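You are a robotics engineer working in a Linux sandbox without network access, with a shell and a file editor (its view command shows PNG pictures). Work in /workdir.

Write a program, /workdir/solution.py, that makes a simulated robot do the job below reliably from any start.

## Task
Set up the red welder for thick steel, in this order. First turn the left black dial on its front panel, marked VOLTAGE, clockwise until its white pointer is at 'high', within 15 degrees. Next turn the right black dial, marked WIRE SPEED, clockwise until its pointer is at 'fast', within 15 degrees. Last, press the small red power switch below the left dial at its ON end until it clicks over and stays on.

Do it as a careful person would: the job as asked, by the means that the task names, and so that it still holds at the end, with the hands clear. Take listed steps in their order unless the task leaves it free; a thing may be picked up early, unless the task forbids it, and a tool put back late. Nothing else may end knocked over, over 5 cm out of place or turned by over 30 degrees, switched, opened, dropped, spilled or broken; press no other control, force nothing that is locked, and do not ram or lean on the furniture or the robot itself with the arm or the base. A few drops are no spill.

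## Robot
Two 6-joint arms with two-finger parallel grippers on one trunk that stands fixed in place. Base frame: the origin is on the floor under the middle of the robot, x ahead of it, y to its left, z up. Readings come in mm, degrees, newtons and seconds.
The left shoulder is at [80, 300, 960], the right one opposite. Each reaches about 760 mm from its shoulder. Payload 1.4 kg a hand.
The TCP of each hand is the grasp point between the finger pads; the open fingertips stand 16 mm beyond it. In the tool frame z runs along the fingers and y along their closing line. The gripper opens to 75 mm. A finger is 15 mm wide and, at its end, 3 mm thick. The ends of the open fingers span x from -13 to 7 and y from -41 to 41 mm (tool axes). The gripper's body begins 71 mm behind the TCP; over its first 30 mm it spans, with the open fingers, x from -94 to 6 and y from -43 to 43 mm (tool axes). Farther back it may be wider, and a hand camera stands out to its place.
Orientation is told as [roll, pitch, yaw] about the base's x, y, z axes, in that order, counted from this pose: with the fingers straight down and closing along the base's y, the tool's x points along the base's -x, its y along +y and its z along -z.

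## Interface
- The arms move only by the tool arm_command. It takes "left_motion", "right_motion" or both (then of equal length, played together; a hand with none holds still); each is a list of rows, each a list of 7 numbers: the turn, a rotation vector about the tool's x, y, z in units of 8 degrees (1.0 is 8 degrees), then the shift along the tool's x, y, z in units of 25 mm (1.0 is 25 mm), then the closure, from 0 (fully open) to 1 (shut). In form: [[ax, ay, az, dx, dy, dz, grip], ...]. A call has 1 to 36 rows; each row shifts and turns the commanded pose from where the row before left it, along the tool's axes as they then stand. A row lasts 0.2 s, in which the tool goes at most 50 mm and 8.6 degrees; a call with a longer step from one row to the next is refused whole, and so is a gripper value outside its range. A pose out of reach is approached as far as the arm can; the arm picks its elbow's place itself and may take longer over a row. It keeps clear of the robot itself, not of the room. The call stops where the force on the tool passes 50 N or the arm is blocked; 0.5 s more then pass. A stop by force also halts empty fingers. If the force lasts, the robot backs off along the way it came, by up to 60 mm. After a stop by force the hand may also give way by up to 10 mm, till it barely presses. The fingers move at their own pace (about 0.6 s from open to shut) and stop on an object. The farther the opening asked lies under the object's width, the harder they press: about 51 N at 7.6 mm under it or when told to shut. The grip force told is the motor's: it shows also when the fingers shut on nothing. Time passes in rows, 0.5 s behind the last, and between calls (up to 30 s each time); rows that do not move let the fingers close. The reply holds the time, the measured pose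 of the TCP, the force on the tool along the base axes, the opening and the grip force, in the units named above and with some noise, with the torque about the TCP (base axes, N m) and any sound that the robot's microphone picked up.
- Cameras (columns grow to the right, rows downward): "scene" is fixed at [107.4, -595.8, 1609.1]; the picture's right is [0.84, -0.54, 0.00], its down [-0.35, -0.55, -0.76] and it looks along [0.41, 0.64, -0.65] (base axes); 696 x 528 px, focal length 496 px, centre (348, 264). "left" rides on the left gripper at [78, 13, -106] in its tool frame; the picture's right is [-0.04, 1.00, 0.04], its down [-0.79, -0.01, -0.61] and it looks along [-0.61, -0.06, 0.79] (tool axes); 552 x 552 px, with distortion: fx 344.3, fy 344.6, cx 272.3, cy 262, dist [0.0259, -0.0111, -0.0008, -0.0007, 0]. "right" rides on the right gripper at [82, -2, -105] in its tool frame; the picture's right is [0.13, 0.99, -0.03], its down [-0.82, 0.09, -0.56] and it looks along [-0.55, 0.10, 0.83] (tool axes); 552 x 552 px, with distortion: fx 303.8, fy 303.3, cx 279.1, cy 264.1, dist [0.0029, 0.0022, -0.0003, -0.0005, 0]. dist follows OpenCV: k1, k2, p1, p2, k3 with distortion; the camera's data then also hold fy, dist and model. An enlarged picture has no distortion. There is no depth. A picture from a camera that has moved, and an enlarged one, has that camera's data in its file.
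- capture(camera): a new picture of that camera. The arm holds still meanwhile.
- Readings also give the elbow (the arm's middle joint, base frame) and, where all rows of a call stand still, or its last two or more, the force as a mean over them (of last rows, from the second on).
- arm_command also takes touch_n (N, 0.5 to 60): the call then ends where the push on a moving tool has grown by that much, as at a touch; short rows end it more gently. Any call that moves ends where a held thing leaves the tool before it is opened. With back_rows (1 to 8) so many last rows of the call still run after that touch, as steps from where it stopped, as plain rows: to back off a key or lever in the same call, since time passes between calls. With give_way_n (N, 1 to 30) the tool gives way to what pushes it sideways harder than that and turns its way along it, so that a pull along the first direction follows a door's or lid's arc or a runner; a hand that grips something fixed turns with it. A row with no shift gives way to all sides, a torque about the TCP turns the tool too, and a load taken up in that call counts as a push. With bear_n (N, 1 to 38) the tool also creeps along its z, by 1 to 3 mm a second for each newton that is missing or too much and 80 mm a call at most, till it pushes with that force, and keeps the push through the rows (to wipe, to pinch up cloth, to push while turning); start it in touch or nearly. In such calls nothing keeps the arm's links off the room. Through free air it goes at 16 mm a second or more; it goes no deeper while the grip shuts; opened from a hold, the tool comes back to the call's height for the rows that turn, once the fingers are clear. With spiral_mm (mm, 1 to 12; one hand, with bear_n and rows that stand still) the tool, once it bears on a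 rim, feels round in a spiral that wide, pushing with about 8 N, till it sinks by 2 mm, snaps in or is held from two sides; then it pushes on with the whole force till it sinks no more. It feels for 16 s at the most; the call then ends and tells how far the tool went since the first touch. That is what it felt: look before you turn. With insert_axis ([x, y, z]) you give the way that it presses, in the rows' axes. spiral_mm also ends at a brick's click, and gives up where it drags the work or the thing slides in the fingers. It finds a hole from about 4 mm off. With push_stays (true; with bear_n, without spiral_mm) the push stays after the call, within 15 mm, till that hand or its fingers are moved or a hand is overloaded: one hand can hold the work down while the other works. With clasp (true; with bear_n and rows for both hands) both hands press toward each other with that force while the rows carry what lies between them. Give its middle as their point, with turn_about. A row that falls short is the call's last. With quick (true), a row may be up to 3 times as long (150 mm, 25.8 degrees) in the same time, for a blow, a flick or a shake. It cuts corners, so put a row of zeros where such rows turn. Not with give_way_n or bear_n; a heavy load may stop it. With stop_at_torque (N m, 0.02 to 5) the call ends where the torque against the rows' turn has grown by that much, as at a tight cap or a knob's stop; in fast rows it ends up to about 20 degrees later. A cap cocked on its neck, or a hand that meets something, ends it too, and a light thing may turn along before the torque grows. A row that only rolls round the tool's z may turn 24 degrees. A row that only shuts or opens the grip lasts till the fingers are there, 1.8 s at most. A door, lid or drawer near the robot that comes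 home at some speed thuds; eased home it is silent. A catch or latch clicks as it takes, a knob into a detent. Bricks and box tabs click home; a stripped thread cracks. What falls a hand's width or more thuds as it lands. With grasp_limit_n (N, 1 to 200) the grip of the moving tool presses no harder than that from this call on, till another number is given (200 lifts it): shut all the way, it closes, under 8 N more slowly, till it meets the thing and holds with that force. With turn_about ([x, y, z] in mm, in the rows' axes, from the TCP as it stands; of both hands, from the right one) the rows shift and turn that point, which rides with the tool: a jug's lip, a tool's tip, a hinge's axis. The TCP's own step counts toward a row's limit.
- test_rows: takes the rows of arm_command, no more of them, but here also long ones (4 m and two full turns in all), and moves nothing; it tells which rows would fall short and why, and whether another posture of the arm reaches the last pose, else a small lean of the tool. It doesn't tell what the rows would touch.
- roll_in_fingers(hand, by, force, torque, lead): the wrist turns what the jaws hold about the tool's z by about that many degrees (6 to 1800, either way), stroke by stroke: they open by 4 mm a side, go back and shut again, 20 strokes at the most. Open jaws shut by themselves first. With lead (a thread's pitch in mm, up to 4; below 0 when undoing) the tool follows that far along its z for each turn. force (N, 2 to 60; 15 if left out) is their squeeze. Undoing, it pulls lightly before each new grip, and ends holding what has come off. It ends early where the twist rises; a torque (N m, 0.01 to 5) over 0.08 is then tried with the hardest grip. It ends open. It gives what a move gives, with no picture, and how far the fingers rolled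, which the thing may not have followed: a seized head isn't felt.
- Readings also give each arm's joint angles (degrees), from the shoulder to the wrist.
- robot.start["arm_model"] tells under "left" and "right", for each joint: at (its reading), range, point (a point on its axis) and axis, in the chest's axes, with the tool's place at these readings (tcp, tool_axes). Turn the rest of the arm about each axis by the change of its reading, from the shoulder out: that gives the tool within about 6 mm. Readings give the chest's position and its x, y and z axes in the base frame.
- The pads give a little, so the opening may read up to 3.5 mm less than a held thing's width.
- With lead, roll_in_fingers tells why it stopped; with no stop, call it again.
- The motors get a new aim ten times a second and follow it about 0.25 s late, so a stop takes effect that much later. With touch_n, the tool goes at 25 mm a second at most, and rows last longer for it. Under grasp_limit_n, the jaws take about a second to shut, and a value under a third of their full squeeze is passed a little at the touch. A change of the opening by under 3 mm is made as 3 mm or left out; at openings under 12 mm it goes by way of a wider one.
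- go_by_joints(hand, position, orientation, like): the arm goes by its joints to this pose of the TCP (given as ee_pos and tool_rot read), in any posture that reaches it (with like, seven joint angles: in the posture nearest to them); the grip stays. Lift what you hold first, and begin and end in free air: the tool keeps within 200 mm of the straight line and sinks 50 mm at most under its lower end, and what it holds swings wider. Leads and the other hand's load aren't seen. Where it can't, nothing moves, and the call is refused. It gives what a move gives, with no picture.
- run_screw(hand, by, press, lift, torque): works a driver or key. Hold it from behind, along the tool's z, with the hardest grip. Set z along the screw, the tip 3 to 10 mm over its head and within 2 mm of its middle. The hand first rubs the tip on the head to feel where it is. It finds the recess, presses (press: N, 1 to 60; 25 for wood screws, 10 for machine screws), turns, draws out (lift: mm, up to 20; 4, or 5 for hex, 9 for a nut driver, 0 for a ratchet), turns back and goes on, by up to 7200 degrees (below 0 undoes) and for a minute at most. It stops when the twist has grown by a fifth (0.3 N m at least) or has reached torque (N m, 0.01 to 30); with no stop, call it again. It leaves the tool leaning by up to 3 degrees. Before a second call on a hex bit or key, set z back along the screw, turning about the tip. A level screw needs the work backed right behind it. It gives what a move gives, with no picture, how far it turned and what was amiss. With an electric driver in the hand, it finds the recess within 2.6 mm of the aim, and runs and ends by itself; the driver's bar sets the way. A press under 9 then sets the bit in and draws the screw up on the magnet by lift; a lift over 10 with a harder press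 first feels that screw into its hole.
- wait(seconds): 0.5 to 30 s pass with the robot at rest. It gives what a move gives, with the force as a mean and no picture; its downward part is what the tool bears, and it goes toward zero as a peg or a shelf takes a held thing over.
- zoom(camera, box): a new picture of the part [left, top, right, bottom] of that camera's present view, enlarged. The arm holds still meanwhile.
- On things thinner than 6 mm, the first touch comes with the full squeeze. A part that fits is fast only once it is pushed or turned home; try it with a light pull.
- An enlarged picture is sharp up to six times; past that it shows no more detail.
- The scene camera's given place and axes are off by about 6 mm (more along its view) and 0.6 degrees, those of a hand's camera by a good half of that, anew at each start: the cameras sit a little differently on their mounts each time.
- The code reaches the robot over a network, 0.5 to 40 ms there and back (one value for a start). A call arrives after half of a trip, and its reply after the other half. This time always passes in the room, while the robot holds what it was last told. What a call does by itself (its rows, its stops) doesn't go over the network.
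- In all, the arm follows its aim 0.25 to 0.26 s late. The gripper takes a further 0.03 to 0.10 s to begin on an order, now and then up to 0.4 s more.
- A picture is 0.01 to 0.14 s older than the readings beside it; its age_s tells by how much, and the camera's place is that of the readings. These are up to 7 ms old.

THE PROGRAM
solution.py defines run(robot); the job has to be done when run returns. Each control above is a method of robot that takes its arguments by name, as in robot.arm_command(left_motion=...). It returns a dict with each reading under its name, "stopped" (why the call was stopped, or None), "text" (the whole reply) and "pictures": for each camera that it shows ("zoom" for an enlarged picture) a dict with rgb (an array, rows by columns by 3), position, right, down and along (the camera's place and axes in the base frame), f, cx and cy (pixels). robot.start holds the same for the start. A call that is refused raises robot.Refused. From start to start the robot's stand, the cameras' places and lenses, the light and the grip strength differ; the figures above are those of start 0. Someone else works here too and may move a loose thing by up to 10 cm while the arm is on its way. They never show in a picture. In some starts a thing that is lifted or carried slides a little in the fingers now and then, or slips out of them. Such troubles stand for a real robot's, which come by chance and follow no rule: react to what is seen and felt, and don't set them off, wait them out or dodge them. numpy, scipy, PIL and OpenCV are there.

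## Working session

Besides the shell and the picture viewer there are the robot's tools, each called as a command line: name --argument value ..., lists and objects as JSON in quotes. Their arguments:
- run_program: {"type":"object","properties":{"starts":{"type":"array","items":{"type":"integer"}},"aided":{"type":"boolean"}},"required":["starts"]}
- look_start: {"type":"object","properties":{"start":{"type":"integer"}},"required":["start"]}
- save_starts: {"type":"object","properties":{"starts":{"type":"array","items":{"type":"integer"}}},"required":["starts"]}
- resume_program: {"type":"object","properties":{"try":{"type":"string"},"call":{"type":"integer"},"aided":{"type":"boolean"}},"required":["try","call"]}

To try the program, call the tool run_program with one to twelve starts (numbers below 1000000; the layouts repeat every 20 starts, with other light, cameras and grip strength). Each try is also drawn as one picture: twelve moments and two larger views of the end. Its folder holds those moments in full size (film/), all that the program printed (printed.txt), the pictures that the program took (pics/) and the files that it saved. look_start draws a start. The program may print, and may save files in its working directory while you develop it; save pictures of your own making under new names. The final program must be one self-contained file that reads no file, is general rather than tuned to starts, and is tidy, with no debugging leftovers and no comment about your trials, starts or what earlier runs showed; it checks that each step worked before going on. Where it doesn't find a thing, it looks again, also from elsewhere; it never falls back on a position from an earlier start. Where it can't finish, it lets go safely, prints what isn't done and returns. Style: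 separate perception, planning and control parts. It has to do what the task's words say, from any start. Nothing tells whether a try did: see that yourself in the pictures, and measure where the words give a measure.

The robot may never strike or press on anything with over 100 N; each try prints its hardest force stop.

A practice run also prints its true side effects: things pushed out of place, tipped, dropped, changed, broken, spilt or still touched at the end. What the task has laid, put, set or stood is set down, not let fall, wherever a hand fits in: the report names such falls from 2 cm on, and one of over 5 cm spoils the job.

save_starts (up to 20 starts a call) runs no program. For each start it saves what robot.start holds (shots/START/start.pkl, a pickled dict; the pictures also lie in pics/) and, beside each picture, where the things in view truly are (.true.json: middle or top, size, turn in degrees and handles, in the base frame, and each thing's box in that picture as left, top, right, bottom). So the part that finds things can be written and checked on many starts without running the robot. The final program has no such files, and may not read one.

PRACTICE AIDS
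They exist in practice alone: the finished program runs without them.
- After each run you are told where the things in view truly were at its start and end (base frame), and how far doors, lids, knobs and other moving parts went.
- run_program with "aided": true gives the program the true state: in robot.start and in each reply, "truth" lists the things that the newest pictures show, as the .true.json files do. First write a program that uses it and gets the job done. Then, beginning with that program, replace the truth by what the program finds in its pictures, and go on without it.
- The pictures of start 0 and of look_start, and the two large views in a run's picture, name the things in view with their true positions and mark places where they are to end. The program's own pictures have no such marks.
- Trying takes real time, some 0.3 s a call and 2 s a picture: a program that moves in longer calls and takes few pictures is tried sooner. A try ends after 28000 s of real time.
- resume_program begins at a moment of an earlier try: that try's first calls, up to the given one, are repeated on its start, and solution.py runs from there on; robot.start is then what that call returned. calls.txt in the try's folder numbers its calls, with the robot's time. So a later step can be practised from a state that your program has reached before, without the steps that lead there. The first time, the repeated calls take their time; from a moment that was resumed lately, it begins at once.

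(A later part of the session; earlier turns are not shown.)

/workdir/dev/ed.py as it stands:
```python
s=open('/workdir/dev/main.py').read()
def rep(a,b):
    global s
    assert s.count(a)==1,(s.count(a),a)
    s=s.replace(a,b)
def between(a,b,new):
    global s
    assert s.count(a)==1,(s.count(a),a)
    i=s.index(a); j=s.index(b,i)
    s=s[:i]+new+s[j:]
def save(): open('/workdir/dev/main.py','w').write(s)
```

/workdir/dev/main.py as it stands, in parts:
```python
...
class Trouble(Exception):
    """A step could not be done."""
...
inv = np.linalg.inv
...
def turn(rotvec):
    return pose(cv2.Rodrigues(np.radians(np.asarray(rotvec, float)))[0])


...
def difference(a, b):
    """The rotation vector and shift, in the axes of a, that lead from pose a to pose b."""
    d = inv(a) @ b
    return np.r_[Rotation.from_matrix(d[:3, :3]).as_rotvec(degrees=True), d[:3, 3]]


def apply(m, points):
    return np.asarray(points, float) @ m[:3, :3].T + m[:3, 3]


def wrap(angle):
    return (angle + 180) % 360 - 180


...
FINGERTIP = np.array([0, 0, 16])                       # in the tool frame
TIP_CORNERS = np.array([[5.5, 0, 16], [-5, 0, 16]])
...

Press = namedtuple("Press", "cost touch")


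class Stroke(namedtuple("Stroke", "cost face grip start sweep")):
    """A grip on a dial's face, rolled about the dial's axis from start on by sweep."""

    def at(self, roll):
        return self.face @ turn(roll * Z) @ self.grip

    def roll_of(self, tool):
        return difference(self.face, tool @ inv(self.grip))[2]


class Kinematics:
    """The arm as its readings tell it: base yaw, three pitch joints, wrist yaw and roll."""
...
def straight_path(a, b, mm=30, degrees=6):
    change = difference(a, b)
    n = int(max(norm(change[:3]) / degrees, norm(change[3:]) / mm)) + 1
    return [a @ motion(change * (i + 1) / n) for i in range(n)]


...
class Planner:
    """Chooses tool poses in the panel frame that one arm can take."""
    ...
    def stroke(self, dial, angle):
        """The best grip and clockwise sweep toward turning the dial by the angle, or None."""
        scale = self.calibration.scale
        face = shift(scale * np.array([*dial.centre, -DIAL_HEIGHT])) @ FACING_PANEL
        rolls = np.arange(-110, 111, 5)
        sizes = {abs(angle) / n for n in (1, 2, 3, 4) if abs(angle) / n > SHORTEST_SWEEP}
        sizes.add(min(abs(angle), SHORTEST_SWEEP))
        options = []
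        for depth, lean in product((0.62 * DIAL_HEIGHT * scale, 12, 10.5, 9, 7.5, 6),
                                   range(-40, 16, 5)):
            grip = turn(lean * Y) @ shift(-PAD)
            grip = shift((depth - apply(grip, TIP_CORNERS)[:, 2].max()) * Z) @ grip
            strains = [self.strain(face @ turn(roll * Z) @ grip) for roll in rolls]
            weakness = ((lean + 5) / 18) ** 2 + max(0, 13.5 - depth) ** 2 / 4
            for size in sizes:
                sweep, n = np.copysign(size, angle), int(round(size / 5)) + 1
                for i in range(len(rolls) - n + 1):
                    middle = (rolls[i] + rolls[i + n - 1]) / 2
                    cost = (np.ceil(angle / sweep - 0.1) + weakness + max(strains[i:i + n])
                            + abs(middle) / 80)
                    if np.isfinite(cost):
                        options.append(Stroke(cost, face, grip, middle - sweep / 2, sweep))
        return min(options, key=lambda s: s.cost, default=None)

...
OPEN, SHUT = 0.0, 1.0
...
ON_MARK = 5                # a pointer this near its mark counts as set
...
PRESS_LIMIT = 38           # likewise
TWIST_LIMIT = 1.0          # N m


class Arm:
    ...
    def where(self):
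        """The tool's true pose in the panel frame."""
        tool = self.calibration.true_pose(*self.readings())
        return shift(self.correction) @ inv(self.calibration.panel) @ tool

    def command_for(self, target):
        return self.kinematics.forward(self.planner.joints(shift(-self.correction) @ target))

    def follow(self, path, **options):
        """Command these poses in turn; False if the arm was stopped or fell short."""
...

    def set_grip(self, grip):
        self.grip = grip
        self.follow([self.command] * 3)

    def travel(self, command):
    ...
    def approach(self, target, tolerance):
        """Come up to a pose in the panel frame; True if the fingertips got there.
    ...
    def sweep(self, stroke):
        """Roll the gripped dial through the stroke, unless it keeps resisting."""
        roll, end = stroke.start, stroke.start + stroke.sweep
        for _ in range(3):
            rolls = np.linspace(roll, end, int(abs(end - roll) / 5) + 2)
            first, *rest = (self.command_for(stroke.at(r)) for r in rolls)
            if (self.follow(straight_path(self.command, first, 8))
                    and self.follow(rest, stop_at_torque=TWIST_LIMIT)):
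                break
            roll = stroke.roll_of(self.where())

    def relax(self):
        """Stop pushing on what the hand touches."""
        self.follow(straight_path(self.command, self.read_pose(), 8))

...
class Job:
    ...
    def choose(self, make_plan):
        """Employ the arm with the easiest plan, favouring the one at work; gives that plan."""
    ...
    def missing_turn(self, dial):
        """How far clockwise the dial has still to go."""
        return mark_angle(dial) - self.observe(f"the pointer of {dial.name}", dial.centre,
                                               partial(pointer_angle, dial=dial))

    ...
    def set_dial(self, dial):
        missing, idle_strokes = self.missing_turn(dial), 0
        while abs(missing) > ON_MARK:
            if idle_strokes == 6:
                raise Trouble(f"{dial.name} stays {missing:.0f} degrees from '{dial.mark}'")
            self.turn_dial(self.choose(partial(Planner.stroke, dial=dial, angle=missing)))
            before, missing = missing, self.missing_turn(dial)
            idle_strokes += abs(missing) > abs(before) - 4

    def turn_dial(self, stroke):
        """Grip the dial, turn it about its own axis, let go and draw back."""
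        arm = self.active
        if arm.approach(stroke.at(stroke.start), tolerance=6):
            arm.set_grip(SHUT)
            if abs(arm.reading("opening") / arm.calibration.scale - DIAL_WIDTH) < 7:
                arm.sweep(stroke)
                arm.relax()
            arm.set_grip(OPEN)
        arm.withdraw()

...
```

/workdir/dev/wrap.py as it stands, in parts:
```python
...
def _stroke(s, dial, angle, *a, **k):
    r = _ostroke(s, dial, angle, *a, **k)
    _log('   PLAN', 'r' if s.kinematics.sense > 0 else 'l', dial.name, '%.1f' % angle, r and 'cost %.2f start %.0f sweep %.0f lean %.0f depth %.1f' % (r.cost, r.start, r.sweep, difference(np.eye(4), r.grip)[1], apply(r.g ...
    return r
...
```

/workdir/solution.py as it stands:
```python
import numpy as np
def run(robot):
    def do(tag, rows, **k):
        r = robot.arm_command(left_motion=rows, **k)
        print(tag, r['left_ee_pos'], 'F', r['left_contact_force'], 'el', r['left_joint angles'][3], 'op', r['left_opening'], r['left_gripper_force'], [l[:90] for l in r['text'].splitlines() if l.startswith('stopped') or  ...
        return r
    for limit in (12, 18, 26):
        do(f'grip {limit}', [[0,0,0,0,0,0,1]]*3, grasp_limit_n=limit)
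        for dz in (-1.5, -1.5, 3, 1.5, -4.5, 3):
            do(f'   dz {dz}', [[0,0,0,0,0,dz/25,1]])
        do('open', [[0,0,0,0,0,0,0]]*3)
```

```bash
cd /workdir && cat > dev/edit7.py <<'E'
from ed import *
rep('''class Stroke(namedtuple("Stroke", "cost face grip start sweep")):
    """A grip on a dial's face, rolled about the dial's axis from start on by sweep."""

    def at(self, roll):
        return self.face @ turn(roll * Z) @ self.grip

    def roll_of(self, tool):
        return difference(self.face, tool @ inv(self.grip))[2]


''','')
rep('''Press = namedtuple("Press", "cost touch")
''','''Stroke = namedtuple("Stroke", "cost face start sweep")      # start: the tool's pose at the grip
Press = namedtuple("Press", "cost touch")
''')
rep('''                        options.append(Stroke(cost, face, grip, middle - sweep / 2, sweep))
''','''                        start = face @ turn((middle - sweep / 2) * Z) @ grip
                        options.append(Stroke(cost, face, start, sweep))
''')
rep('''TWIST_LIMIT = 1.0          # N m
''','''TWIST_LIMIT = 1.0          # N m
LIGHT_GRIP = 16            # N; the pads then slide before the arm can wrench at a dial
''')
rep('''    def set_grip(self, grip):
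        self.grip = grip
        self.follow([self.command] * 3)
''','''    def set_grip(self, grip, force=LIGHT_GRIP):
        self.grip = grip
        self.follow([self.command] * 3, grasp_limit_n=force)
''')
rep('''        """Roll the gripped dial through the stroke, unless it keeps resisting."""
        roll, end = stroke.start, stroke.start + stroke.sweep
        for _ in range(3):
            rolls = np.linspace(roll, end, int(abs(end - roll) / 5) + 2)
            first, *rest = (self.command_for(stroke.at(r)) for r in rolls)
            if (self.follow(straight_path(self.command, first, 8))
                    and self.follow(rest, stop_at_torque=TWIST_LIMIT)):
                break
            roll = stroke.roll_of(self.where())
''','''        """Roll the gripped dial about its axis, stopping if it resists.

        The roll starts from wherever the hand has settled: a stretched arm is so stiff along
        its length that even a small correction would load the dial heavily.
        """
        self.relax()
        held = inv(stroke.face) @ self.where()
        rolls = np.linspace(0, stroke.sweep, int(abs(stroke.sweep) / 4) + 2)[1:]
        self.follow([self.command_for(stroke.face @ turn(roll * Z) @ held) for roll in rolls],
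                    stop_at_torque=TWIST_LIMIT)
        self.relax()
''')
rep('''        missing, idle_strokes = self.missing_turn(dial), 0
        while abs(missing) > ON_MARK:
            if idle_strokes == 6:
                raise Trouble(f"{dial.name} stays {missing:.0f} degrees from '{dial.mark}'")
            self.turn_dial(self.choose(partial(Planner.stroke, dial=dial, angle=missing)))
            before, missing = missing, self.missing_turn(dial)
            idle_strokes += abs(missing) > abs(before) - 4

    def turn_dial(self, stroke):
''','''        """Turn the dial stroke by stroke, gripping harder whenever it hardly followed."""
        missing, poor_strokes = self.missing_turn(dial), 0
        while abs(missing) > ON_MARK:
            if poor_strokes == 6:
                raise Trouble(f"{dial.name} stays {missing:.0f} degrees from '{dial.mark}'")
            stroke = self.choose(partial(Planner.stroke, dial=dial, angle=missing))
            self.turn_dial(stroke, LIGHT_GRIP + 3 * poor_strokes)
            before, missing = missing, self.missing_turn(dial)
            poor_strokes += abs(before) - abs(missing) < abs(stroke.sweep) / 2

    def turn_dial(self, stroke, force):
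''')
rep('''        if arm.approach(stroke.at(stroke.start), tolerance=6):
            arm.set_grip(SHUT)
''','''        if arm.approach(stroke.start, tolerance=6):
            arm.set_grip(SHUT, force)
''')
rep('''                arm.sweep(stroke)
                arm.relax()
''','''                arm.sweep(stroke)
''')
save()
E
python3 dev/edit7.py && python3 - <<'E'
p='/workdir/dev/wrap.py'; s=open(p).read()
s=s.replace("'cost %.2f start %.0f sweep %.0f lean %.0f depth %.1f' % (r.cost, r.start, r.sweep, difference(np.eye(4), r.grip)[1], apply(r.grip, TIP_CORNERS)[:, 2].max())","'cost %.2f start %s sweep %.0f depth %.1f tip %s' % (r.cost, difference(r.face, r.start)[:3], r.sweep, apply(inv(r.face) @ r.start, TIP_CORNERS)[:, 2].max(), apply(r.start, FINGERTIP) / s.calibration.scale)")
open(p,'w').write(s)
E
cat dev/main.py dev/wrap.py > solution.py && python3 -c "import solution"
```

```text
(no output)
```

run_program --starts '[300005,412345,6525,5,25,45,11,8,18,0,14,19]' --aided true

```text
start 300005: the program ran to its end; ended at 241 s after 140 calls; force stops 0; side effects: none; picture: runs/025_start300005/film.png
truly, at the start (base frame, mm): voltage dial middle [756.0, 15.0, 1191.0], turned to -30.0 degrees (shut -90.0, open 90.0); wire speed dial middle [757.0, -102.0, 1191.0], turned to 40.0 degrees (shut -120.0, open 120.0); welder power switch middle [764.0, 20.0, 1090.0], turned to -12.0 degrees (shut -12.0, open 12.0); vice screw bar middle [396.0, -278.0, 980.0], turned to -0.0 degrees (shut 0.0, open 200.0); vice jaw middle [475.0, -278.0, 1006.0], slid to -0.0 (shut 0.0, open 85.0); earth lead middle [473.0, 139.0, 726.0]; magnetic earth clamp middle [652.0, 258.0, 967.0], turned -90.0 degrees
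truly, at the end (base frame, mm): voltage dial middle [756.0, 15.0, 1191.0], turned to 90.0 degrees (shut -90.0, open 90.0); wire speed dial middle [757.0, -102.0, 1191.0], turned to 115.7 degrees (shut -120.0, open 120.0); welder power switch middle [764.0, 20.0, 1091.0], turned to 12.0 degrees (shut -12.0, open 12.0); vice screw bar middle [396.0, -278.0, 980.0], turned to -0.0 degrees (shut 0.0, open 200.0); vice jaw middle [475.0, -278.0, 1006.0], slid to -0.0 (shut 0.0, open 85.0); magnetic earth clamp middle [652.0, 258.0, 967.0], turned -90.0 degrees
truly, parts that move: voltage dial turns from -90 (shut) to 90 (open) degrees: -30 at the start, -34 to 90 on the way, 90 at the end; wire speed dial turns from -120 (shut) to 120 (open) degrees: 40 at the start, 40 to 115.9 on the way, 115.7 at the end; welder power switch turns from -12 (shut) to 12 (open) degrees: -12 at the start, -12 to 12 on the way, 12 at the end; vice screw bar turns from 0 (shut) to 200 (open) degrees: -0 at the start, -0 to -0 on the way, -0 at the end; vice jaw slides from 0 (shut) to 85 (open) mm: -0 at the start, -0 to -0 on the way, -0 at the end; wire spool door turns from 0 (shut) to 90 (open) degrees: 0 at the start, 0 to 0 on the way, 0 at the end; gas valve turns from 0 (shut) to 180 (open) degrees: 0 at the start, 0 to 0 on the way, 0 at the end; wire pressure lever turns from 0 (shut) to 60 (open) degrees: -0 at the start, -0 to -0 on the way, -0 at the end
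Done: VOLTAGE to 'high'
Done: WIRE SPEED to 'fast'
Done: power switch on

start 412345: the program ran to its end; ended at 258 s after 152 calls; force stops 2, the hardest at 98 N; side effects: none; picture: runs/025_start412345/film.png
truly, at the start (base frame, mm): voltage dial middle [756.0, 15.0, 1191.0], turned to -30.0 degrees (shut -90.0, open 90.0); wire speed dial middle [757.0, -102.0, 1191.0], turned to 40.0 degrees (shut -120.0, open 120.0); welder power switch middle [764.0, 20.0, 1090.0], turned to -12.0 degrees (shut -12.0, open 12.0); vice screw bar middle [396.0, -278.0, 980.0], turned to -0.0 degrees (shut 0.0, open 200.0); vice jaw middle [475.0, -278.0, 1006.0], slid to -0.0 (shut 0.0, open 85.0); earth lead middle [473.0, 139.0, 726.0]
truly, at the end (base frame, mm): voltage dial middle [756.0, 15.0, 1191.0], turned to 90.0 degrees (shut -90.0, open 90.0); wire speed dial middle [757.0, -102.0, 1191.0], turned to 117.2 degrees (shut -120.0, open 120.0); welder power switch middle [764.0, 20.0, 1091.0], turned to 12.0 degrees (shut -12.0, open 12.0); vice screw bar middle [396.0, -278.0, 980.0], turned to -0.0 degrees (shut 0.0, open 200.0); vice jaw middle [475.0, -278.0, 1006.0], slid to -0.0 (shut 0.0, open 85.0); magnetic earth clamp middle [652.0, 258.0, 967.0], turned -90.0 degrees
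truly, parts that move: voltage dial turns from -90 (shut) to 90 (open) degrees: -30 at the start, -32.8 to 90 on the way, 90 at the end; wire speed dial turns from -120 (shut) to 120 (open) degrees: 40 at the start, 40 to 117.4 on the way, 117.2 at the end; welder power switch turns from -12 (shut) to 12 (open) degrees: -12 at the start, -12 to 12 on the way, 12 at the end; vice screw bar turns from 0 (shut) to 200 (open) degrees: -0 at the start, -0 to -0 on the way, -0 at the end; vice jaw slides from 0 (shut) to 85 (open) mm: -0 at the start, -0 to -0 on the way, -0 at the end; wire spool door turns from 0 (shut) to 90 (open) degrees: 0 at the start, 0 to 0 on the way, 0 at the end; gas valve turns from 0 (shut) to 180 (open) degrees: 0 at the start, 0 to 0 on the way, 0 at the end; wire pressure lever turns from 0 (shut) to 60 (open) degrees: -0 at the start, -0 to -0 on the way, -0 at the end
Done: VOLTAGE to 'high'
Done: WIRE SPEED to 'fast'
Done: power switch on

start 6525: the program ran to its end; ended at 321 s after 204 calls; force stops 2, the hardest at 78 N; side effects: none; picture: runs/025_start6525/film.png
truly, at the start (base frame, mm): voltage dial middle [756.0, 15.0, 1191.0], turned to -30.0 degrees (shut -90.0, open 90.0); wire speed dial middle [757.0, -102.0, 1191.0], turned to 40.0 degrees (shut -120.0, open 120.0); welder power switch middle [764.0, 20.0, 1090.0], turned to -12.0 degrees (shut -12.0, open 12.0); vice screw bar middle [396.0, -278.0, 980.0], turned to -0.0 degrees (shut 0.0, open 200.0); vice jaw middle [475.0, -278.0, 1006.0], slid to -0.0 (shut 0.0, open 85.0); earth lead middle [473.0, 139.0, 726.0]; magnetic earth clamp middle [652.0, 258.0, 967.0], turned -90.0 degrees
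truly, at the end (base frame, mm): voltage dial middle [756.0, 15.0, 1191.0], turned to 90.0 degrees (shut -90.0, open 90.0); wire speed dial middle [757.0, -102.0, 1191.0], turned to 111.7 degrees (shut -120.0, open 120.0); welder power switch middle [764.0, 20.0, 1091.0], turned to 12.0 degrees (shut -12.0, open 12.0); vice jaw middle [475.0, -278.0, 1006.0], slid to -0.0 (shut 0.0, open 85.0); magnetic earth clamp middle [652.0, 258.0, 967.0], turned -90.0 degrees
truly, parts that move: voltage dial turns from -90 (shut) to 90 (open) degrees: -30 at the start, -31.9 to 90 on the way, 90 at the end; wire speed dial turns from -120 (shut) to 120 (open) degrees: 40 at the start, 40 to 111.7 on the way, 111.7 at the end; welder power switch turns from -12 (shut) to 12 (open) degrees: -12 at the start, -12 to 12 on the way, 12 at the end; vice screw bar turns from 0 (shut) to 200 (open) degrees: -0 at the start, -0 to -0 on the way, -0 at the end; vice jaw slides from 0 (shut) to 85 (open) mm: -0 at the start, -0 to -0 on the way, -0 at the end; wire spool door turns from 0 (shut) to 90 (open) degrees: 0 at the start, 0 to 0 on the way, 0 at the end; gas valve turns from 0 (shut) to 180 (open) degrees: 0 at the start, 0 to 0 on the way, 0 at the end; wire pressure lever turns from 0 (shut) to 60 (open) degrees: -0 at the start, -0 to -0 on the way, -0 at the end
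Done: VOLTAGE to 'high'
Done: WIRE SPEED to 'fast'
Done: power switch on

start 5: the program ran to its end; ended at 267 s after 165 calls; force stops 0; side effects: none; picture: runs/025_start5/film.png
truly, at the start (base frame, mm): voltage dial middle [756.0, 15.0, 1191.0], turned to -30.0 degrees (shut -90.0, open 90.0); wire speed dial middle [757.0, -102.0, 1191.0], turned to 40.0 degrees (shut -120.0, open 120.0); welder power switch middle [764.0, 20.0, 1090.0], turned to -12.0 degrees (shut -12.0, open 12.0); earth lead middle [473.0, 139.0, 726.0]; magnetic earth clamp middle [652.0, 258.0, 967.0], turned -90.0 degrees
truly, at the end (base frame, mm): voltage dial middle [756.0, 15.0, 1191.0], turned to 90.0 degrees (shut -90.0, open 90.0); wire speed dial middle [757.0, -102.0, 1191.0], turned to 115.6 degrees (shut -120.0, open 120.0); welder power switch middle [764.0, 20.0, 1091.0], turned to 12.0 degrees (shut -12.0, open 12.0); vice jaw middle [475.0, -278.0, 1006.0], slid to -0.0 (shut 0.0, open 85.0); magnetic earth clamp middle [652.0, 258.0, 967.0], turned -90.0 degrees
truly, parts that move: voltage dial turns from -90 (shut) to 90 (open) degrees: -30 at the start, -34.8 to 90 on the way, 90 at the end; wire speed dial turns from -120 (shut) to 120 (open) degrees: 40 at the start, 40 to 115.6 on the way, 115.6 at the end; welder power switch turns from -12 (shut) to 12 (open) degrees: -12 at the start, -12 to 12 on the way, 12 at the end; vice jaw slides from 0 (shut) to 85 (open) mm: -0 at the start, -0 to -0 on the way, -0 at the end; wire spool door turns from 0 (shut) to 90 (open) degrees: 0 at the start, 0 to 0 on the way, 0 at the end; gas valve turns from 0 (shut) to 180 (open) degrees: 0 at the start, 0 to 0 on the way, 0 at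 the end; flow gauge needle turns from -120 (shut) to 120 (open) degrees: -120 at the start, -120 to -120 on the way, -120 at the end
Done: VOLTAGE to 'high'
Done: WIRE SPEED to 'fast'
Done: power switch on

start 25: the program ran to its end; ended at 269 s after 161 calls; force stops 0; side effects: none; picture: runs/025_start25/film.png
truly, at the start (base frame, mm): voltage dial middle [756.0, 15.0, 1191.0], turned to -30.0 degrees (shut -90.0, open 90.0); wire speed dial middle [757.0, -102.0, 1191.0], turned to 40.0 degrees (shut -120.0, open 120.0); welder power switch middle [764.0, 20.0, 1090.0], turned to -12.0 degrees (shut -12.0, open 12.0); vice screw bar middle [396.0, -278.0, 980.0], turned to -0.0 degrees (shut 0.0, open 200.0); vice jaw middle [475.0, -278.0, 1006.0], slid to -0.0 (shut 0.0, open 85.0); earth lead middle [473.0, 139.0, 726.0]; magnetic earth clamp middle [652.0, 258.0, 967.0], turned -90.0 degrees
truly, at the end (base frame, mm): voltage dial middle [756.0, 15.0, 1191.0], turned to 90.0 degrees (shut -90.0, open 90.0); wire speed dial middle [757.0, -102.0, 1191.0], turned to 114.9 degrees (shut -120.0, open 120.0); welder power switch middle [764.0, 20.0, 1091.0], turned to 12.0 degrees (shut -12.0, open 12.0); vice screw bar middle [396.0, -278.0, 980.0], turned to -0.0 degrees (shut 0.0, open 200.0); vice jaw middle [475.0, -278.0, 1006.0], slid to -0.0 (shut 0.0, open 85.0); magnetic earth clamp middle [652.0, 258.0, 967.0], turned -90.0 degrees
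truly, parts that move: voltage dial turns from -90 (shut) to 90 (open) degrees: -30 at the start, -34.2 to 90 on the way, 90 at the end; wire speed dial turns from -120 (shut) to 120 (open) degrees: 40 at the start, 40 to 114.9 on the way, 114.9 at the end; welder power switch turns from -12 (shut) to 12 (open) degrees: -12 at the start, -12 to 12 on the way, 12 at the end; vice screw bar turns from 0 (shut) to 200 (open) degrees: -0 at the start, -0 to -0 on the way, -0 at the end; vice jaw slides from 0 (shut) to 85 (open) mm: -0 at the start, -0 to -0 on the way, -0 at the end; wire spool door turns from 0 (shut) to 90 (open) degrees: 0 at the start, 0 to 0 on the way, 0 at the end; gas valve turns from 0 (shut) to 180 (open) degrees: 0 at the start, 0 to 0 on the way, 0 at the end; flow gauge needle turns from -120 (shut) to 120 (open) degrees: -120 at the start, -120 to -120 on the way, -120 at the end
Done: VOLTAGE to 'high'
Done: WIRE SPEED to 'fast'
Done: power switch on

start 45: the program ran to its end; ended at 199 s after 130 calls; force stops 0; side effects: none; picture: runs/025_start45/film.png
truly, at the start (base frame, mm): voltage dial middle [756.0, 15.0, 1191.0], turned to -30.0 degrees (shut -90.0, open 90.0); wire speed dial middle [757.0, -102.0, 1191.0], turned to 40.0 degrees (shut -120.0, open 120.0); welder power switch middle [764.0, 20.0, 1090.0], turned to -12.0 degrees (shut -12.0, open 12.0); vice screw bar middle [396.0, -278.0, 980.0], turned to -0.0 degrees (shut 0.0, open 200.0); vice jaw middle [475.0, -278.0, 1006.0], slid to -0.0 (shut 0.0, open 85.0); earth lead middle [473.0, 139.0, 726.0]; magnetic earth clamp middle [652.0, 258.0, 967.0], turned -90.0 degrees
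truly, at the end (base frame, mm): voltage dial middle [756.0, 15.0, 1191.0], turned to 66.2 degrees (shut -90.0, open 90.0); wire speed dial middle [757.0, -102.0, 1191.0], turned to 40.0 degrees (shut -120.0, open 120.0); welder power switch middle [764.0, 20.0, 1090.0], turned to -12.0 degrees (shut -12.0, open 12.0); vice screw bar middle [396.0, -278.0, 980.0], turned to -0.0 degrees (shut 0.0, open 200.0); vice jaw middle [475.0, -278.0, 1006.0], slid to -0.0 (shut 0.0, open 85.0); magnetic earth clamp middle [652.0, 258.0, 967.0], turned -90.0 degrees
truly, parts that move: voltage dial turns from -90 (shut) to 90 (open) degrees: -30 at the start, -43.2 to 66.9 on the way, 66.2 at the end; wire speed dial turns from -120 (shut) to 120 (open) degrees: 40 at the start, 40 to 40 on the way, 40 at the end; welder power switch turns from -12 (shut) to 12 (open) degrees: -12 at the start, -12 to -12 on the way, -12 at the end; vice screw bar turns from 0 (shut) to 200 (open) degrees: -0 at the start, -0 to -0 on the way, -0 at the end; vice jaw slides from 0 (shut) to 85 (open) mm: -0 at the start, -0 to -0 on the way, -0 at the end; wire spool door turns from 0 (shut) to 90 (open) degrees: 0 at the start, 0 to 0 on the way, 0 at the end; gas valve turns from 0 (shut) to 180 (open) degrees: 0 at the start, 0 to 0 on the way, 0 at the end
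Not done: VOLTAGE to 'high', WIRE SPEED to 'fast', power switch on (VOLTAGE stays 22 degrees from 'high')

start 11: the program ran to its end; ended at 193 s after 100 calls; force stops 0; side effects: none; picture: runs/025_start11/film.png
truly, at the start (base frame, mm): voltage dial middle [736.0, 26.0, 1157.0], turned to -30.0 degrees (shut -90.0, open 90.0); wire speed dial middle [737.0, -87.0, 1157.0], turned to 40.0 degrees (shut -120.0, open 120.0); welder power switch middle [743.0, 31.0, 1058.0], turned to -12.0 degrees (shut -12.0, open 12.0); vice screw bar middle [387.0, -260.0, 952.0], turned to 0.0 degrees (shut 0.0, open 200.0); vice jaw middle [464.0, -259.0, 977.0], slid to 0.0 (shut 0.0, open 82.0); magnetic earth clamp middle [634.0, 261.0, 939.0], turned -90.0 degrees; earth lead middle [461.0, 145.0, 706.0]; rusty coil spring middle [686.0, -270.0, 1065.0], turned -81.0 degrees; short steel tube middle [771.0, 380.0, 967.0], turned -99.0 degrees; wood varnish tin middle [820.0, 196.0, 965.0], turned -71.0 degrees
truly, at the end (base frame, mm): voltage dial middle [736.0, 26.0, 1157.0], turned to 90.0 degrees (shut -90.0, open 90.0); wire speed dial middle [737.0, -87.0, 1157.0], turned to 115.0 degrees (shut -120.0, open 120.0); welder power switch middle [743.0, 31.0, 1060.0], turned to 12.0 degrees (shut -12.0, open 12.0); vice screw bar middle [387.0, -260.0, 952.0], turned to 0.0 degrees (shut 0.0, open 200.0); vice jaw middle [464.0, -259.0, 977.0], slid to 0.0 (shut 0.0, open 82.0); rusty coil spring middle [686.0, -270.0, 1065.0], turned -81.0 degrees; magnetic earth clamp middle [634.0, 261.0, 939.0], turned -90.0 degrees
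truly, parts that move: voltage dial turns from -90 (shut) to 90 (open) degrees: -30 at the start, -30 to 90 on the way, 90 at the end; wire speed dial turns from -120 (shut) to 120 (open) degrees: 40 at the start, 40 to 115 on the way, 115 at the end; welder power switch turns from -12 (shut) to 12 (open) degrees: -12 at the start, -12 to 12 on the way, 12 at the end; vice screw bar turns from 0 (shut) to 200 (open) degrees: 0 at the start, 0 to 0 on the way, 0 at the end; vice jaw slides from 0 (shut) to 82 (open) mm: 0 at the start, 0 to 0 on the way, 0 at the end; wire spool door turns from 0 (shut) to 90 (open) degrees: 0 at the start, 0 to 0 on the way, 0 at the end; gas valve turns from 0 (shut) to 180 (open) degrees: 0 at the start, 0 to 0 on the way, 0 at the end; flow gauge needle turns from -120 (shut) to 120 (open) degrees: -120 at the start, -120 to -120 on the way, -120 at the end
Done: VOLTAGE to 'high'
Done: WIRE SPEED to 'fast'
Done: power switch on

start 8: the program ran to its end; ended at 198 s after 101 calls; force stops 0; side effects: none; picture: runs/025_start8/film.png
truly, at the start (base frame, mm): voltage dial middle [733.0, 70.0, 1189.0], turned to -30.0 degrees (shut -90.0, open 90.0); wire speed dial middle [742.0, -47.0, 1189.0], turned to 40.0 degrees (shut -120.0, open 120.0); welder power switch middle [740.0, 76.0, 1088.0], turned to -12.0 degrees (shut -12.0, open 12.0); vice screw bar middle [393.0, -248.0, 978.0], turned to 0.0 degrees (shut 0.0, open 200.0); vice jaw middle [472.0, -242.0, 1004.0], slid to 0.0 (shut 0.0, open 85.0); earth lead middle [441.0, 174.0, 724.0]; magnetic earth clamp middle [612.0, 305.0, 965.0], turned -86.0 degrees; short steel tube middle [694.0, 495.0, 993.0], turned -122.0 degrees
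truly, at the end (base frame, mm): voltage dial middle [733.0, 70.0, 1189.0], turned to 90.0 degrees (shut -90.0, open 90.0); wire speed dial middle [742.0, -47.0, 1189.0], turned to 114.8 degrees (shut -120.0, open 120.0); welder power switch middle [740.0, 76.0, 1089.0], turned to 12.0 degrees (shut -12.0, open 12.0); vice jaw middle [472.0, -242.0, 1004.0], slid to 0.0 (shut 0.0, open 85.0); magnetic earth clamp middle [612.0, 305.0, 965.0], turned -86.0 degrees
truly, parts that move: voltage dial turns from -90 (shut) to 90 (open) degrees: -30 at the start, -30 to 90 on the way, 90 at the end; wire speed dial turns from -120 (shut) to 120 (open) degrees: 40 at the start, 40 to 114.8 on the way, 114.8 at the end; welder power switch turns from -12 (shut) to 12 (open) degrees: -12 at the start, -12 to 12 on the way, 12 at the end; vice screw bar turns from 0 (shut) to 200 (open) degrees: 0 at the start, 0 to 0 on the way, 0 at the end; vice jaw slides from 0 (shut) to 85 (open) mm: 0 at the start, 0 to 0 on the way, 0 at the end; wire spool door turns from 0 (shut) to 90 (open) degrees: 0 at the start, 0 to 0 on the way, 0 at the end; gas valve turns from 0 (shut) to 180 (open) degrees: 0 at the start, 0 to 0 on the way, 0 at the end; flow gauge needle turns from -120 (shut) to 120 (open) degrees: -120 at the start, -120 to -120 on the way, -120 at the end
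Done: VOLTAGE to 'high'
Done: WIRE SPEED to 'fast'
Done: power switch on

start 18: the program ran to its end; ended at 173 s after 90 calls; force stops 0; side effects: none; picture: runs/025_start18/film.png
truly, at the start (base frame, mm): voltage dial middle [709.0, 96.0, 1203.0], turned to -30.0 degrees (shut -90.0, open 90.0); wire speed dial middle [722.0, -22.0, 1203.0], turned to 40.0 degrees (shut -120.0, open 120.0); welder power switch middle [716.0, 102.0, 1100.0], turned to -12.0 degrees (shut -12.0, open 12.0); vice screw bar middle [375.0, -237.0, 989.0], turned to 0.0 degrees (shut 0.0, open 200.0); vice jaw middle [455.0, -228.0, 1015.0], slid to 0.0 (shut 0.0, open 86.0); magnetic earth clamp middle [579.0, 331.0, 976.0], turned -84.0 degrees; earth lead middle [411.0, 192.0, 731.0]; short steel tube middle [683.0, 470.0, 1005.0], turned -62.0 degrees
truly, at the end (base frame, mm): voltage dial middle [709.0, 96.0, 1203.0], turned to 89.7 degrees (shut -90.0, open 90.0); wire speed dial middle [722.0, -22.0, 1203.0], turned to 115.4 degrees (shut -120.0, open 120.0); welder power switch middle [716.0, 102.0, 1102.0], turned to 12.0 degrees (shut -12.0, open 12.0); vice screw bar middle [375.0, -237.0, 989.0], turned to 0.0 degrees (shut 0.0, open 200.0); vice jaw middle [455.0, -228.0, 1015.0], slid to 0.0 (shut 0.0, open 86.0); magnetic earth clamp middle [579.0, 331.0, 976.0], turned -84.0 degrees; short steel tube middle [683.0, 470.0, 1005.0], turned -62.0 degrees
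truly, parts that move: voltage dial turns from -90 (shut) to 90 (open) degrees: -30 at the start, -30 to 89.8 on the way, 89.7 at the end; wire speed dial turns from -120 (shut) to 120 (open) degrees: 40 at the start, 40 to 115.4 on the way, 115.4 at the end; welder power switch turns from -12 (shut) to 12 (open) degrees: -12 at the start, -12 to 12 on the way, 12 at the end; vice screw bar turns from 0 (shut) to 200 (open) degrees: 0 at the start, 0 to 0 on the way, 0 at the end; vice jaw slides from 0 (shut) to 86 (open) mm: 0 at the start, 0 to 0 on the way, 0 at the end; wire spool door turns from 0 (shut) to 90 (open) degrees: 0 at the start, 0 to 0 on the way, 0 at the end; gas valve turns from 0 (shut) to 180 (open) degrees: 0 at the start, 0 to 0 on the way, 0 at the end; flow gauge needle turns from -120 (shut) to 120 (open) degrees: -120 at the start, -120 to -120 on the way, -120 at the end
Done: VOLTAGE to 'high'
Done: WIRE SPEED to 'fast'
Done: power switch on

start 0: the program ran to its end; ended at 174 s after 84 calls; force stops 0; side effects: none; picture: runs/025_start0/film.png
truly, at the start (base frame, mm): voltage dial middle [698.0, 70.0, 1094.0], turned to -30.0 degrees (shut -90.0, open 90.0); wire speed dial middle [711.0, -36.0, 1094.0], turned to 40.0 degrees (shut -120.0, open 120.0); welder power switch middle [704.0, 75.0, 1002.0], turned to -12.0 degrees (shut -12.0, open 12.0); vice screw bar middle [400.0, -234.0, 901.0], turned to 0.0 degrees (shut 0.0, open 200.0); vice jaw middle [472.0, -225.0, 925.0], slid to 0.0 (shut 0.0, open 78.0); magnetic earth clamp middle [578.0, 280.0, 889.0], turned -83.0 degrees; earth lead middle [427.0, 153.0, 669.0]; short steel tube middle [646.0, 458.0, 915.0], turned -131.0 degrees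; short steel tube middle [726.0, 513.0, 915.0], turned -94.0 degrees; white spirit bottle middle [678.0, -171.0, 975.0], turned -20.0 degrees; steel practice plate middle [654.0, 602.0, 859.0], turned -81.0 degrees; sanding block middle [799.0, 381.0, 871.0], turned 26.0 degrees; lid middle [678.0, -171.0, 1085.0], turned -20.0 degrees
truly, at the end (base frame, mm): voltage dial middle [698.0, 70.0, 1094.0], turned to 90.0 degrees (shut -90.0, open 90.0); wire speed dial middle [711.0, -36.0, 1094.0], turned to 114.5 degrees (shut -120.0, open 120.0); welder power switch middle [704.0, 75.0, 1003.0], turned to 11.9 degrees (shut -12.0, open 12.0); vice screw bar middle [400.0, -234.0, 901.0], turned to 0.0 degrees (shut 0.0, open 200.0); vice jaw middle [472.0, -225.0, 925.0], slid to 0.0 (shut 0.0, open 78.0); lid middle [678.0, -171.0, 1085.0], turned -20.0 degrees
truly, parts that move: voltage dial turns from -90 (shut) to 90 (open) degrees: -30 at the start, -30 to 90 on the way, 90 at the end; wire speed dial turns from -120 (shut) to 120 (open) degrees: 40 at the start, 40 to 114.5 on the way, 114.5 at the end; welder power switch turns from -12 (shut) to 12 (open) degrees: -12 at the start, -12 to 11.9 on the way, 11.9 at the end; vice screw bar turns from 0 (shut) to 200 (open) degrees: 0 at the start, 0 to 0 on the way, 0 at the end; vice jaw slides from 0 (shut) to 78 (open) mm: 0 at the start, 0 to 0 on the way, 0 at the end; wire spool door turns from 0 (shut) to 90 (open) degrees: 0 at the start, 0 to 0 on the way, 0 at the end; gas valve turns from 0 (shut) to 180 (open) degrees: 0 at the start, 0 to 0 on the way, 0 at the end
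Done: VOLTAGE to 'high'
Done: WIRE SPEED to 'fast'
Done: power switch on

start 14: the program ran to its end; ended at 145 s after 72 calls; force stops 0; side effects: none; picture: runs/025_start14/film.png
truly, at the start (base frame, mm): voltage dial middle [640.0, 73.0, 1038.0], turned to -30.0 degrees (shut -90.0, open 90.0); wire speed dial middle [652.0, -28.0, 1038.0], turned to 40.0 degrees (shut -120.0, open 120.0); welder power switch middle [646.0, 79.0, 949.0], turned to -12.0 degrees (shut -12.0, open 12.0); vice screw bar middle [354.0, -218.0, 853.0], turned to 0.0 degrees (shut 0.0, open 200.0); magnetic earth clamp middle [525.0, 275.0, 841.0], turned -83.0 degrees; vice jaw middle [423.0, -210.0, 875.0], slid to 0.0 (shut 0.0, open 74.0); short steel tube middle [617.0, 401.0, 866.0], turned -44.0 degrees; earth lead middle [379.0, 153.0, 630.0]; short steel tube middle [644.0, 486.0, 866.0], turned -94.0 degrees; steel practice plate middle [612.0, 573.0, 813.0], turned -60.0 degrees; paint tin middle [665.0, -161.0, 883.0], turned 41.0 degrees; sanding block middle [751.0, 442.0, 824.0], turned 18.0 degrees; lid middle [665.0, -161.0, 958.0], turned 41.0 degrees
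truly, at the end (base frame, mm): voltage dial middle [640.0, 73.0, 1038.0], turned to 90.0 degrees (shut -90.0, open 90.0); wire speed dial middle [652.0, -28.0, 1038.0], turned to 115.1 degrees (shut -120.0, open 120.0); welder power switch middle [646.0, 79.0, 950.0], turned to 12.0 degrees (shut -12.0, open 12.0); vice jaw middle [423.0, -210.0, 875.0], slid to 0.0 (shut 0.0, open 74.0); vice screw bar middle [354.0, -218.0, 853.0], turned to 0.0 degrees (shut 0.0, open 200.0)
truly, parts that move: voltage dial turns from -90 (shut) to 90 (open) degrees: -30 at the start, -30 to 90 on the way, 90 at the end; wire speed dial turns from -120 (shut) to 120 (open) degrees: 40 at the start, 40 to 115.2 on the way, 115.1 at the end; welder power switch turns from -12 (shut) to 12 (open) degrees: -12 at the start, -12 to 12 on the way, 12 at the end; vice screw bar turns from 0 (shut) to 200 (open) degrees: 0 at the start, 0 to 0 on the way, 0 at the end; vice jaw slides from 0 (shut) to 74 (open) mm: 0 at the start, 0 to 0 on the way, 0 at the end; wire spool door turns from 0 (shut) to 90 (open) degrees: 0 at the start, 0 to 0 on the way, 0 at the end; gas valve turns from 0 (shut) to 180 (open) degrees: 0 at the start, 0 to 0 on the way, 0 at the end; degreaser spray bottle trigger turns from 0 (shut) to 20 (open) degrees: -0 at the start, -0 to -0 on the way, -0 at the end
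Done: VOLTAGE to 'high'
Done: WIRE SPEED to 'fast'
Done: power switch on

start 19: the program ran to its end; ended at 142 s after 68 calls; force stops 0; side effects: none; picture: runs/025_start19/film.png
truly, at the start (base frame, mm): voltage dial middle [663.0, 37.0, 1062.0], turned to -30.0 degrees (shut -90.0, open 90.0); wire speed dial middle [664.0, -66.0, 1062.0], turned to 40.0 degrees (shut -120.0, open 120.0); welder power switch middle [669.0, 42.0, 973.0], turned to -12.0 degrees (shut -12.0, open 12.0); vice screw bar middle [347.0, -226.0, 876.0], turned to 0.0 degrees (shut 0.0, open 200.0); magnetic earth clamp middle [568.0, 251.0, 864.0], turned -89.0 degrees; vice jaw middle [417.0, -225.0, 898.0], slid to 0.0 (shut 0.0, open 75.0); earth lead middle [409.0, 143.0, 651.0]; short steel tube middle [677.0, 447.0, 889.0], turned -110.0 degrees; short steel tube middle [714.0, 349.0, 889.0], turned -48.0 degrees; water bottle middle [669.0, -246.0, 958.0], turned -175.0 degrees; steel practice plate middle [695.0, 543.0, 835.0], turned -70.0 degrees; water bottle cap middle [669.0, -246.0, 1080.0], turned -175.0 degrees; sanding block middle [806.0, 357.0, 847.0], turned 12.0 degrees
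truly, at the end (base frame, mm): voltage dial middle [663.0, 37.0, 1062.0], turned to 89.4 degrees (shut -90.0, open 90.0); wire speed dial middle [664.0, -66.0, 1062.0], turned to 114.4 degrees (shut -120.0, open 120.0); welder power switch middle [669.0, 42.0, 974.0], turned to 11.9 degrees (shut -12.0, open 12.0); vice jaw middle [417.0, -225.0, 898.0], slid to 0.0 (shut 0.0, open 75.0); vice screw bar middle [347.0, -226.0, 876.0], turned to 0.0 degrees (shut 0.0, open 200.0); water bottle cap middle [669.0, -246.0, 1080.0], turned -175.0 degrees
truly, parts that move: voltage dial turns from -90 (shut) to 90 (open) degrees: -30 at the start, -30.1 to 89.4 on the way, 89.4 at the end; wire speed dial turns from -120 (shut) to 120 (open) degrees: 40 at the start, 40 to 114.4 on the way, 114.4 at the end; welder power switch turns from -12 (shut) to 12 (open) degrees: -12 at the start, -12 to 11.9 on the way, 11.9 at the end; vice screw bar turns from 0 (shut) to 200 (open) degrees: 0 at the start, 0 to 0 on the way, 0 at the end; vice jaw slides from 0 (shut) to 75 (open) mm: 0 at the start, 0 to 0 on the way, 0 at the end; wire spool door turns from 0 (shut) to 90 (open) degrees: 0 at the start, 0 to 0 on the way, 0 at the end; wire spool turns from 0 (shut) to 360 (open) degrees: 0 at the start, 0 to 0 on the way, 0 at the end; gas valve turns from 0 (shut) to 180 (open) degrees: 0 at the start, 0 to 0 on the way, 0 at the end
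Done: VOLTAGE to 'high'
Done: WIRE SPEED to 'fast'
Done: power switch on
```

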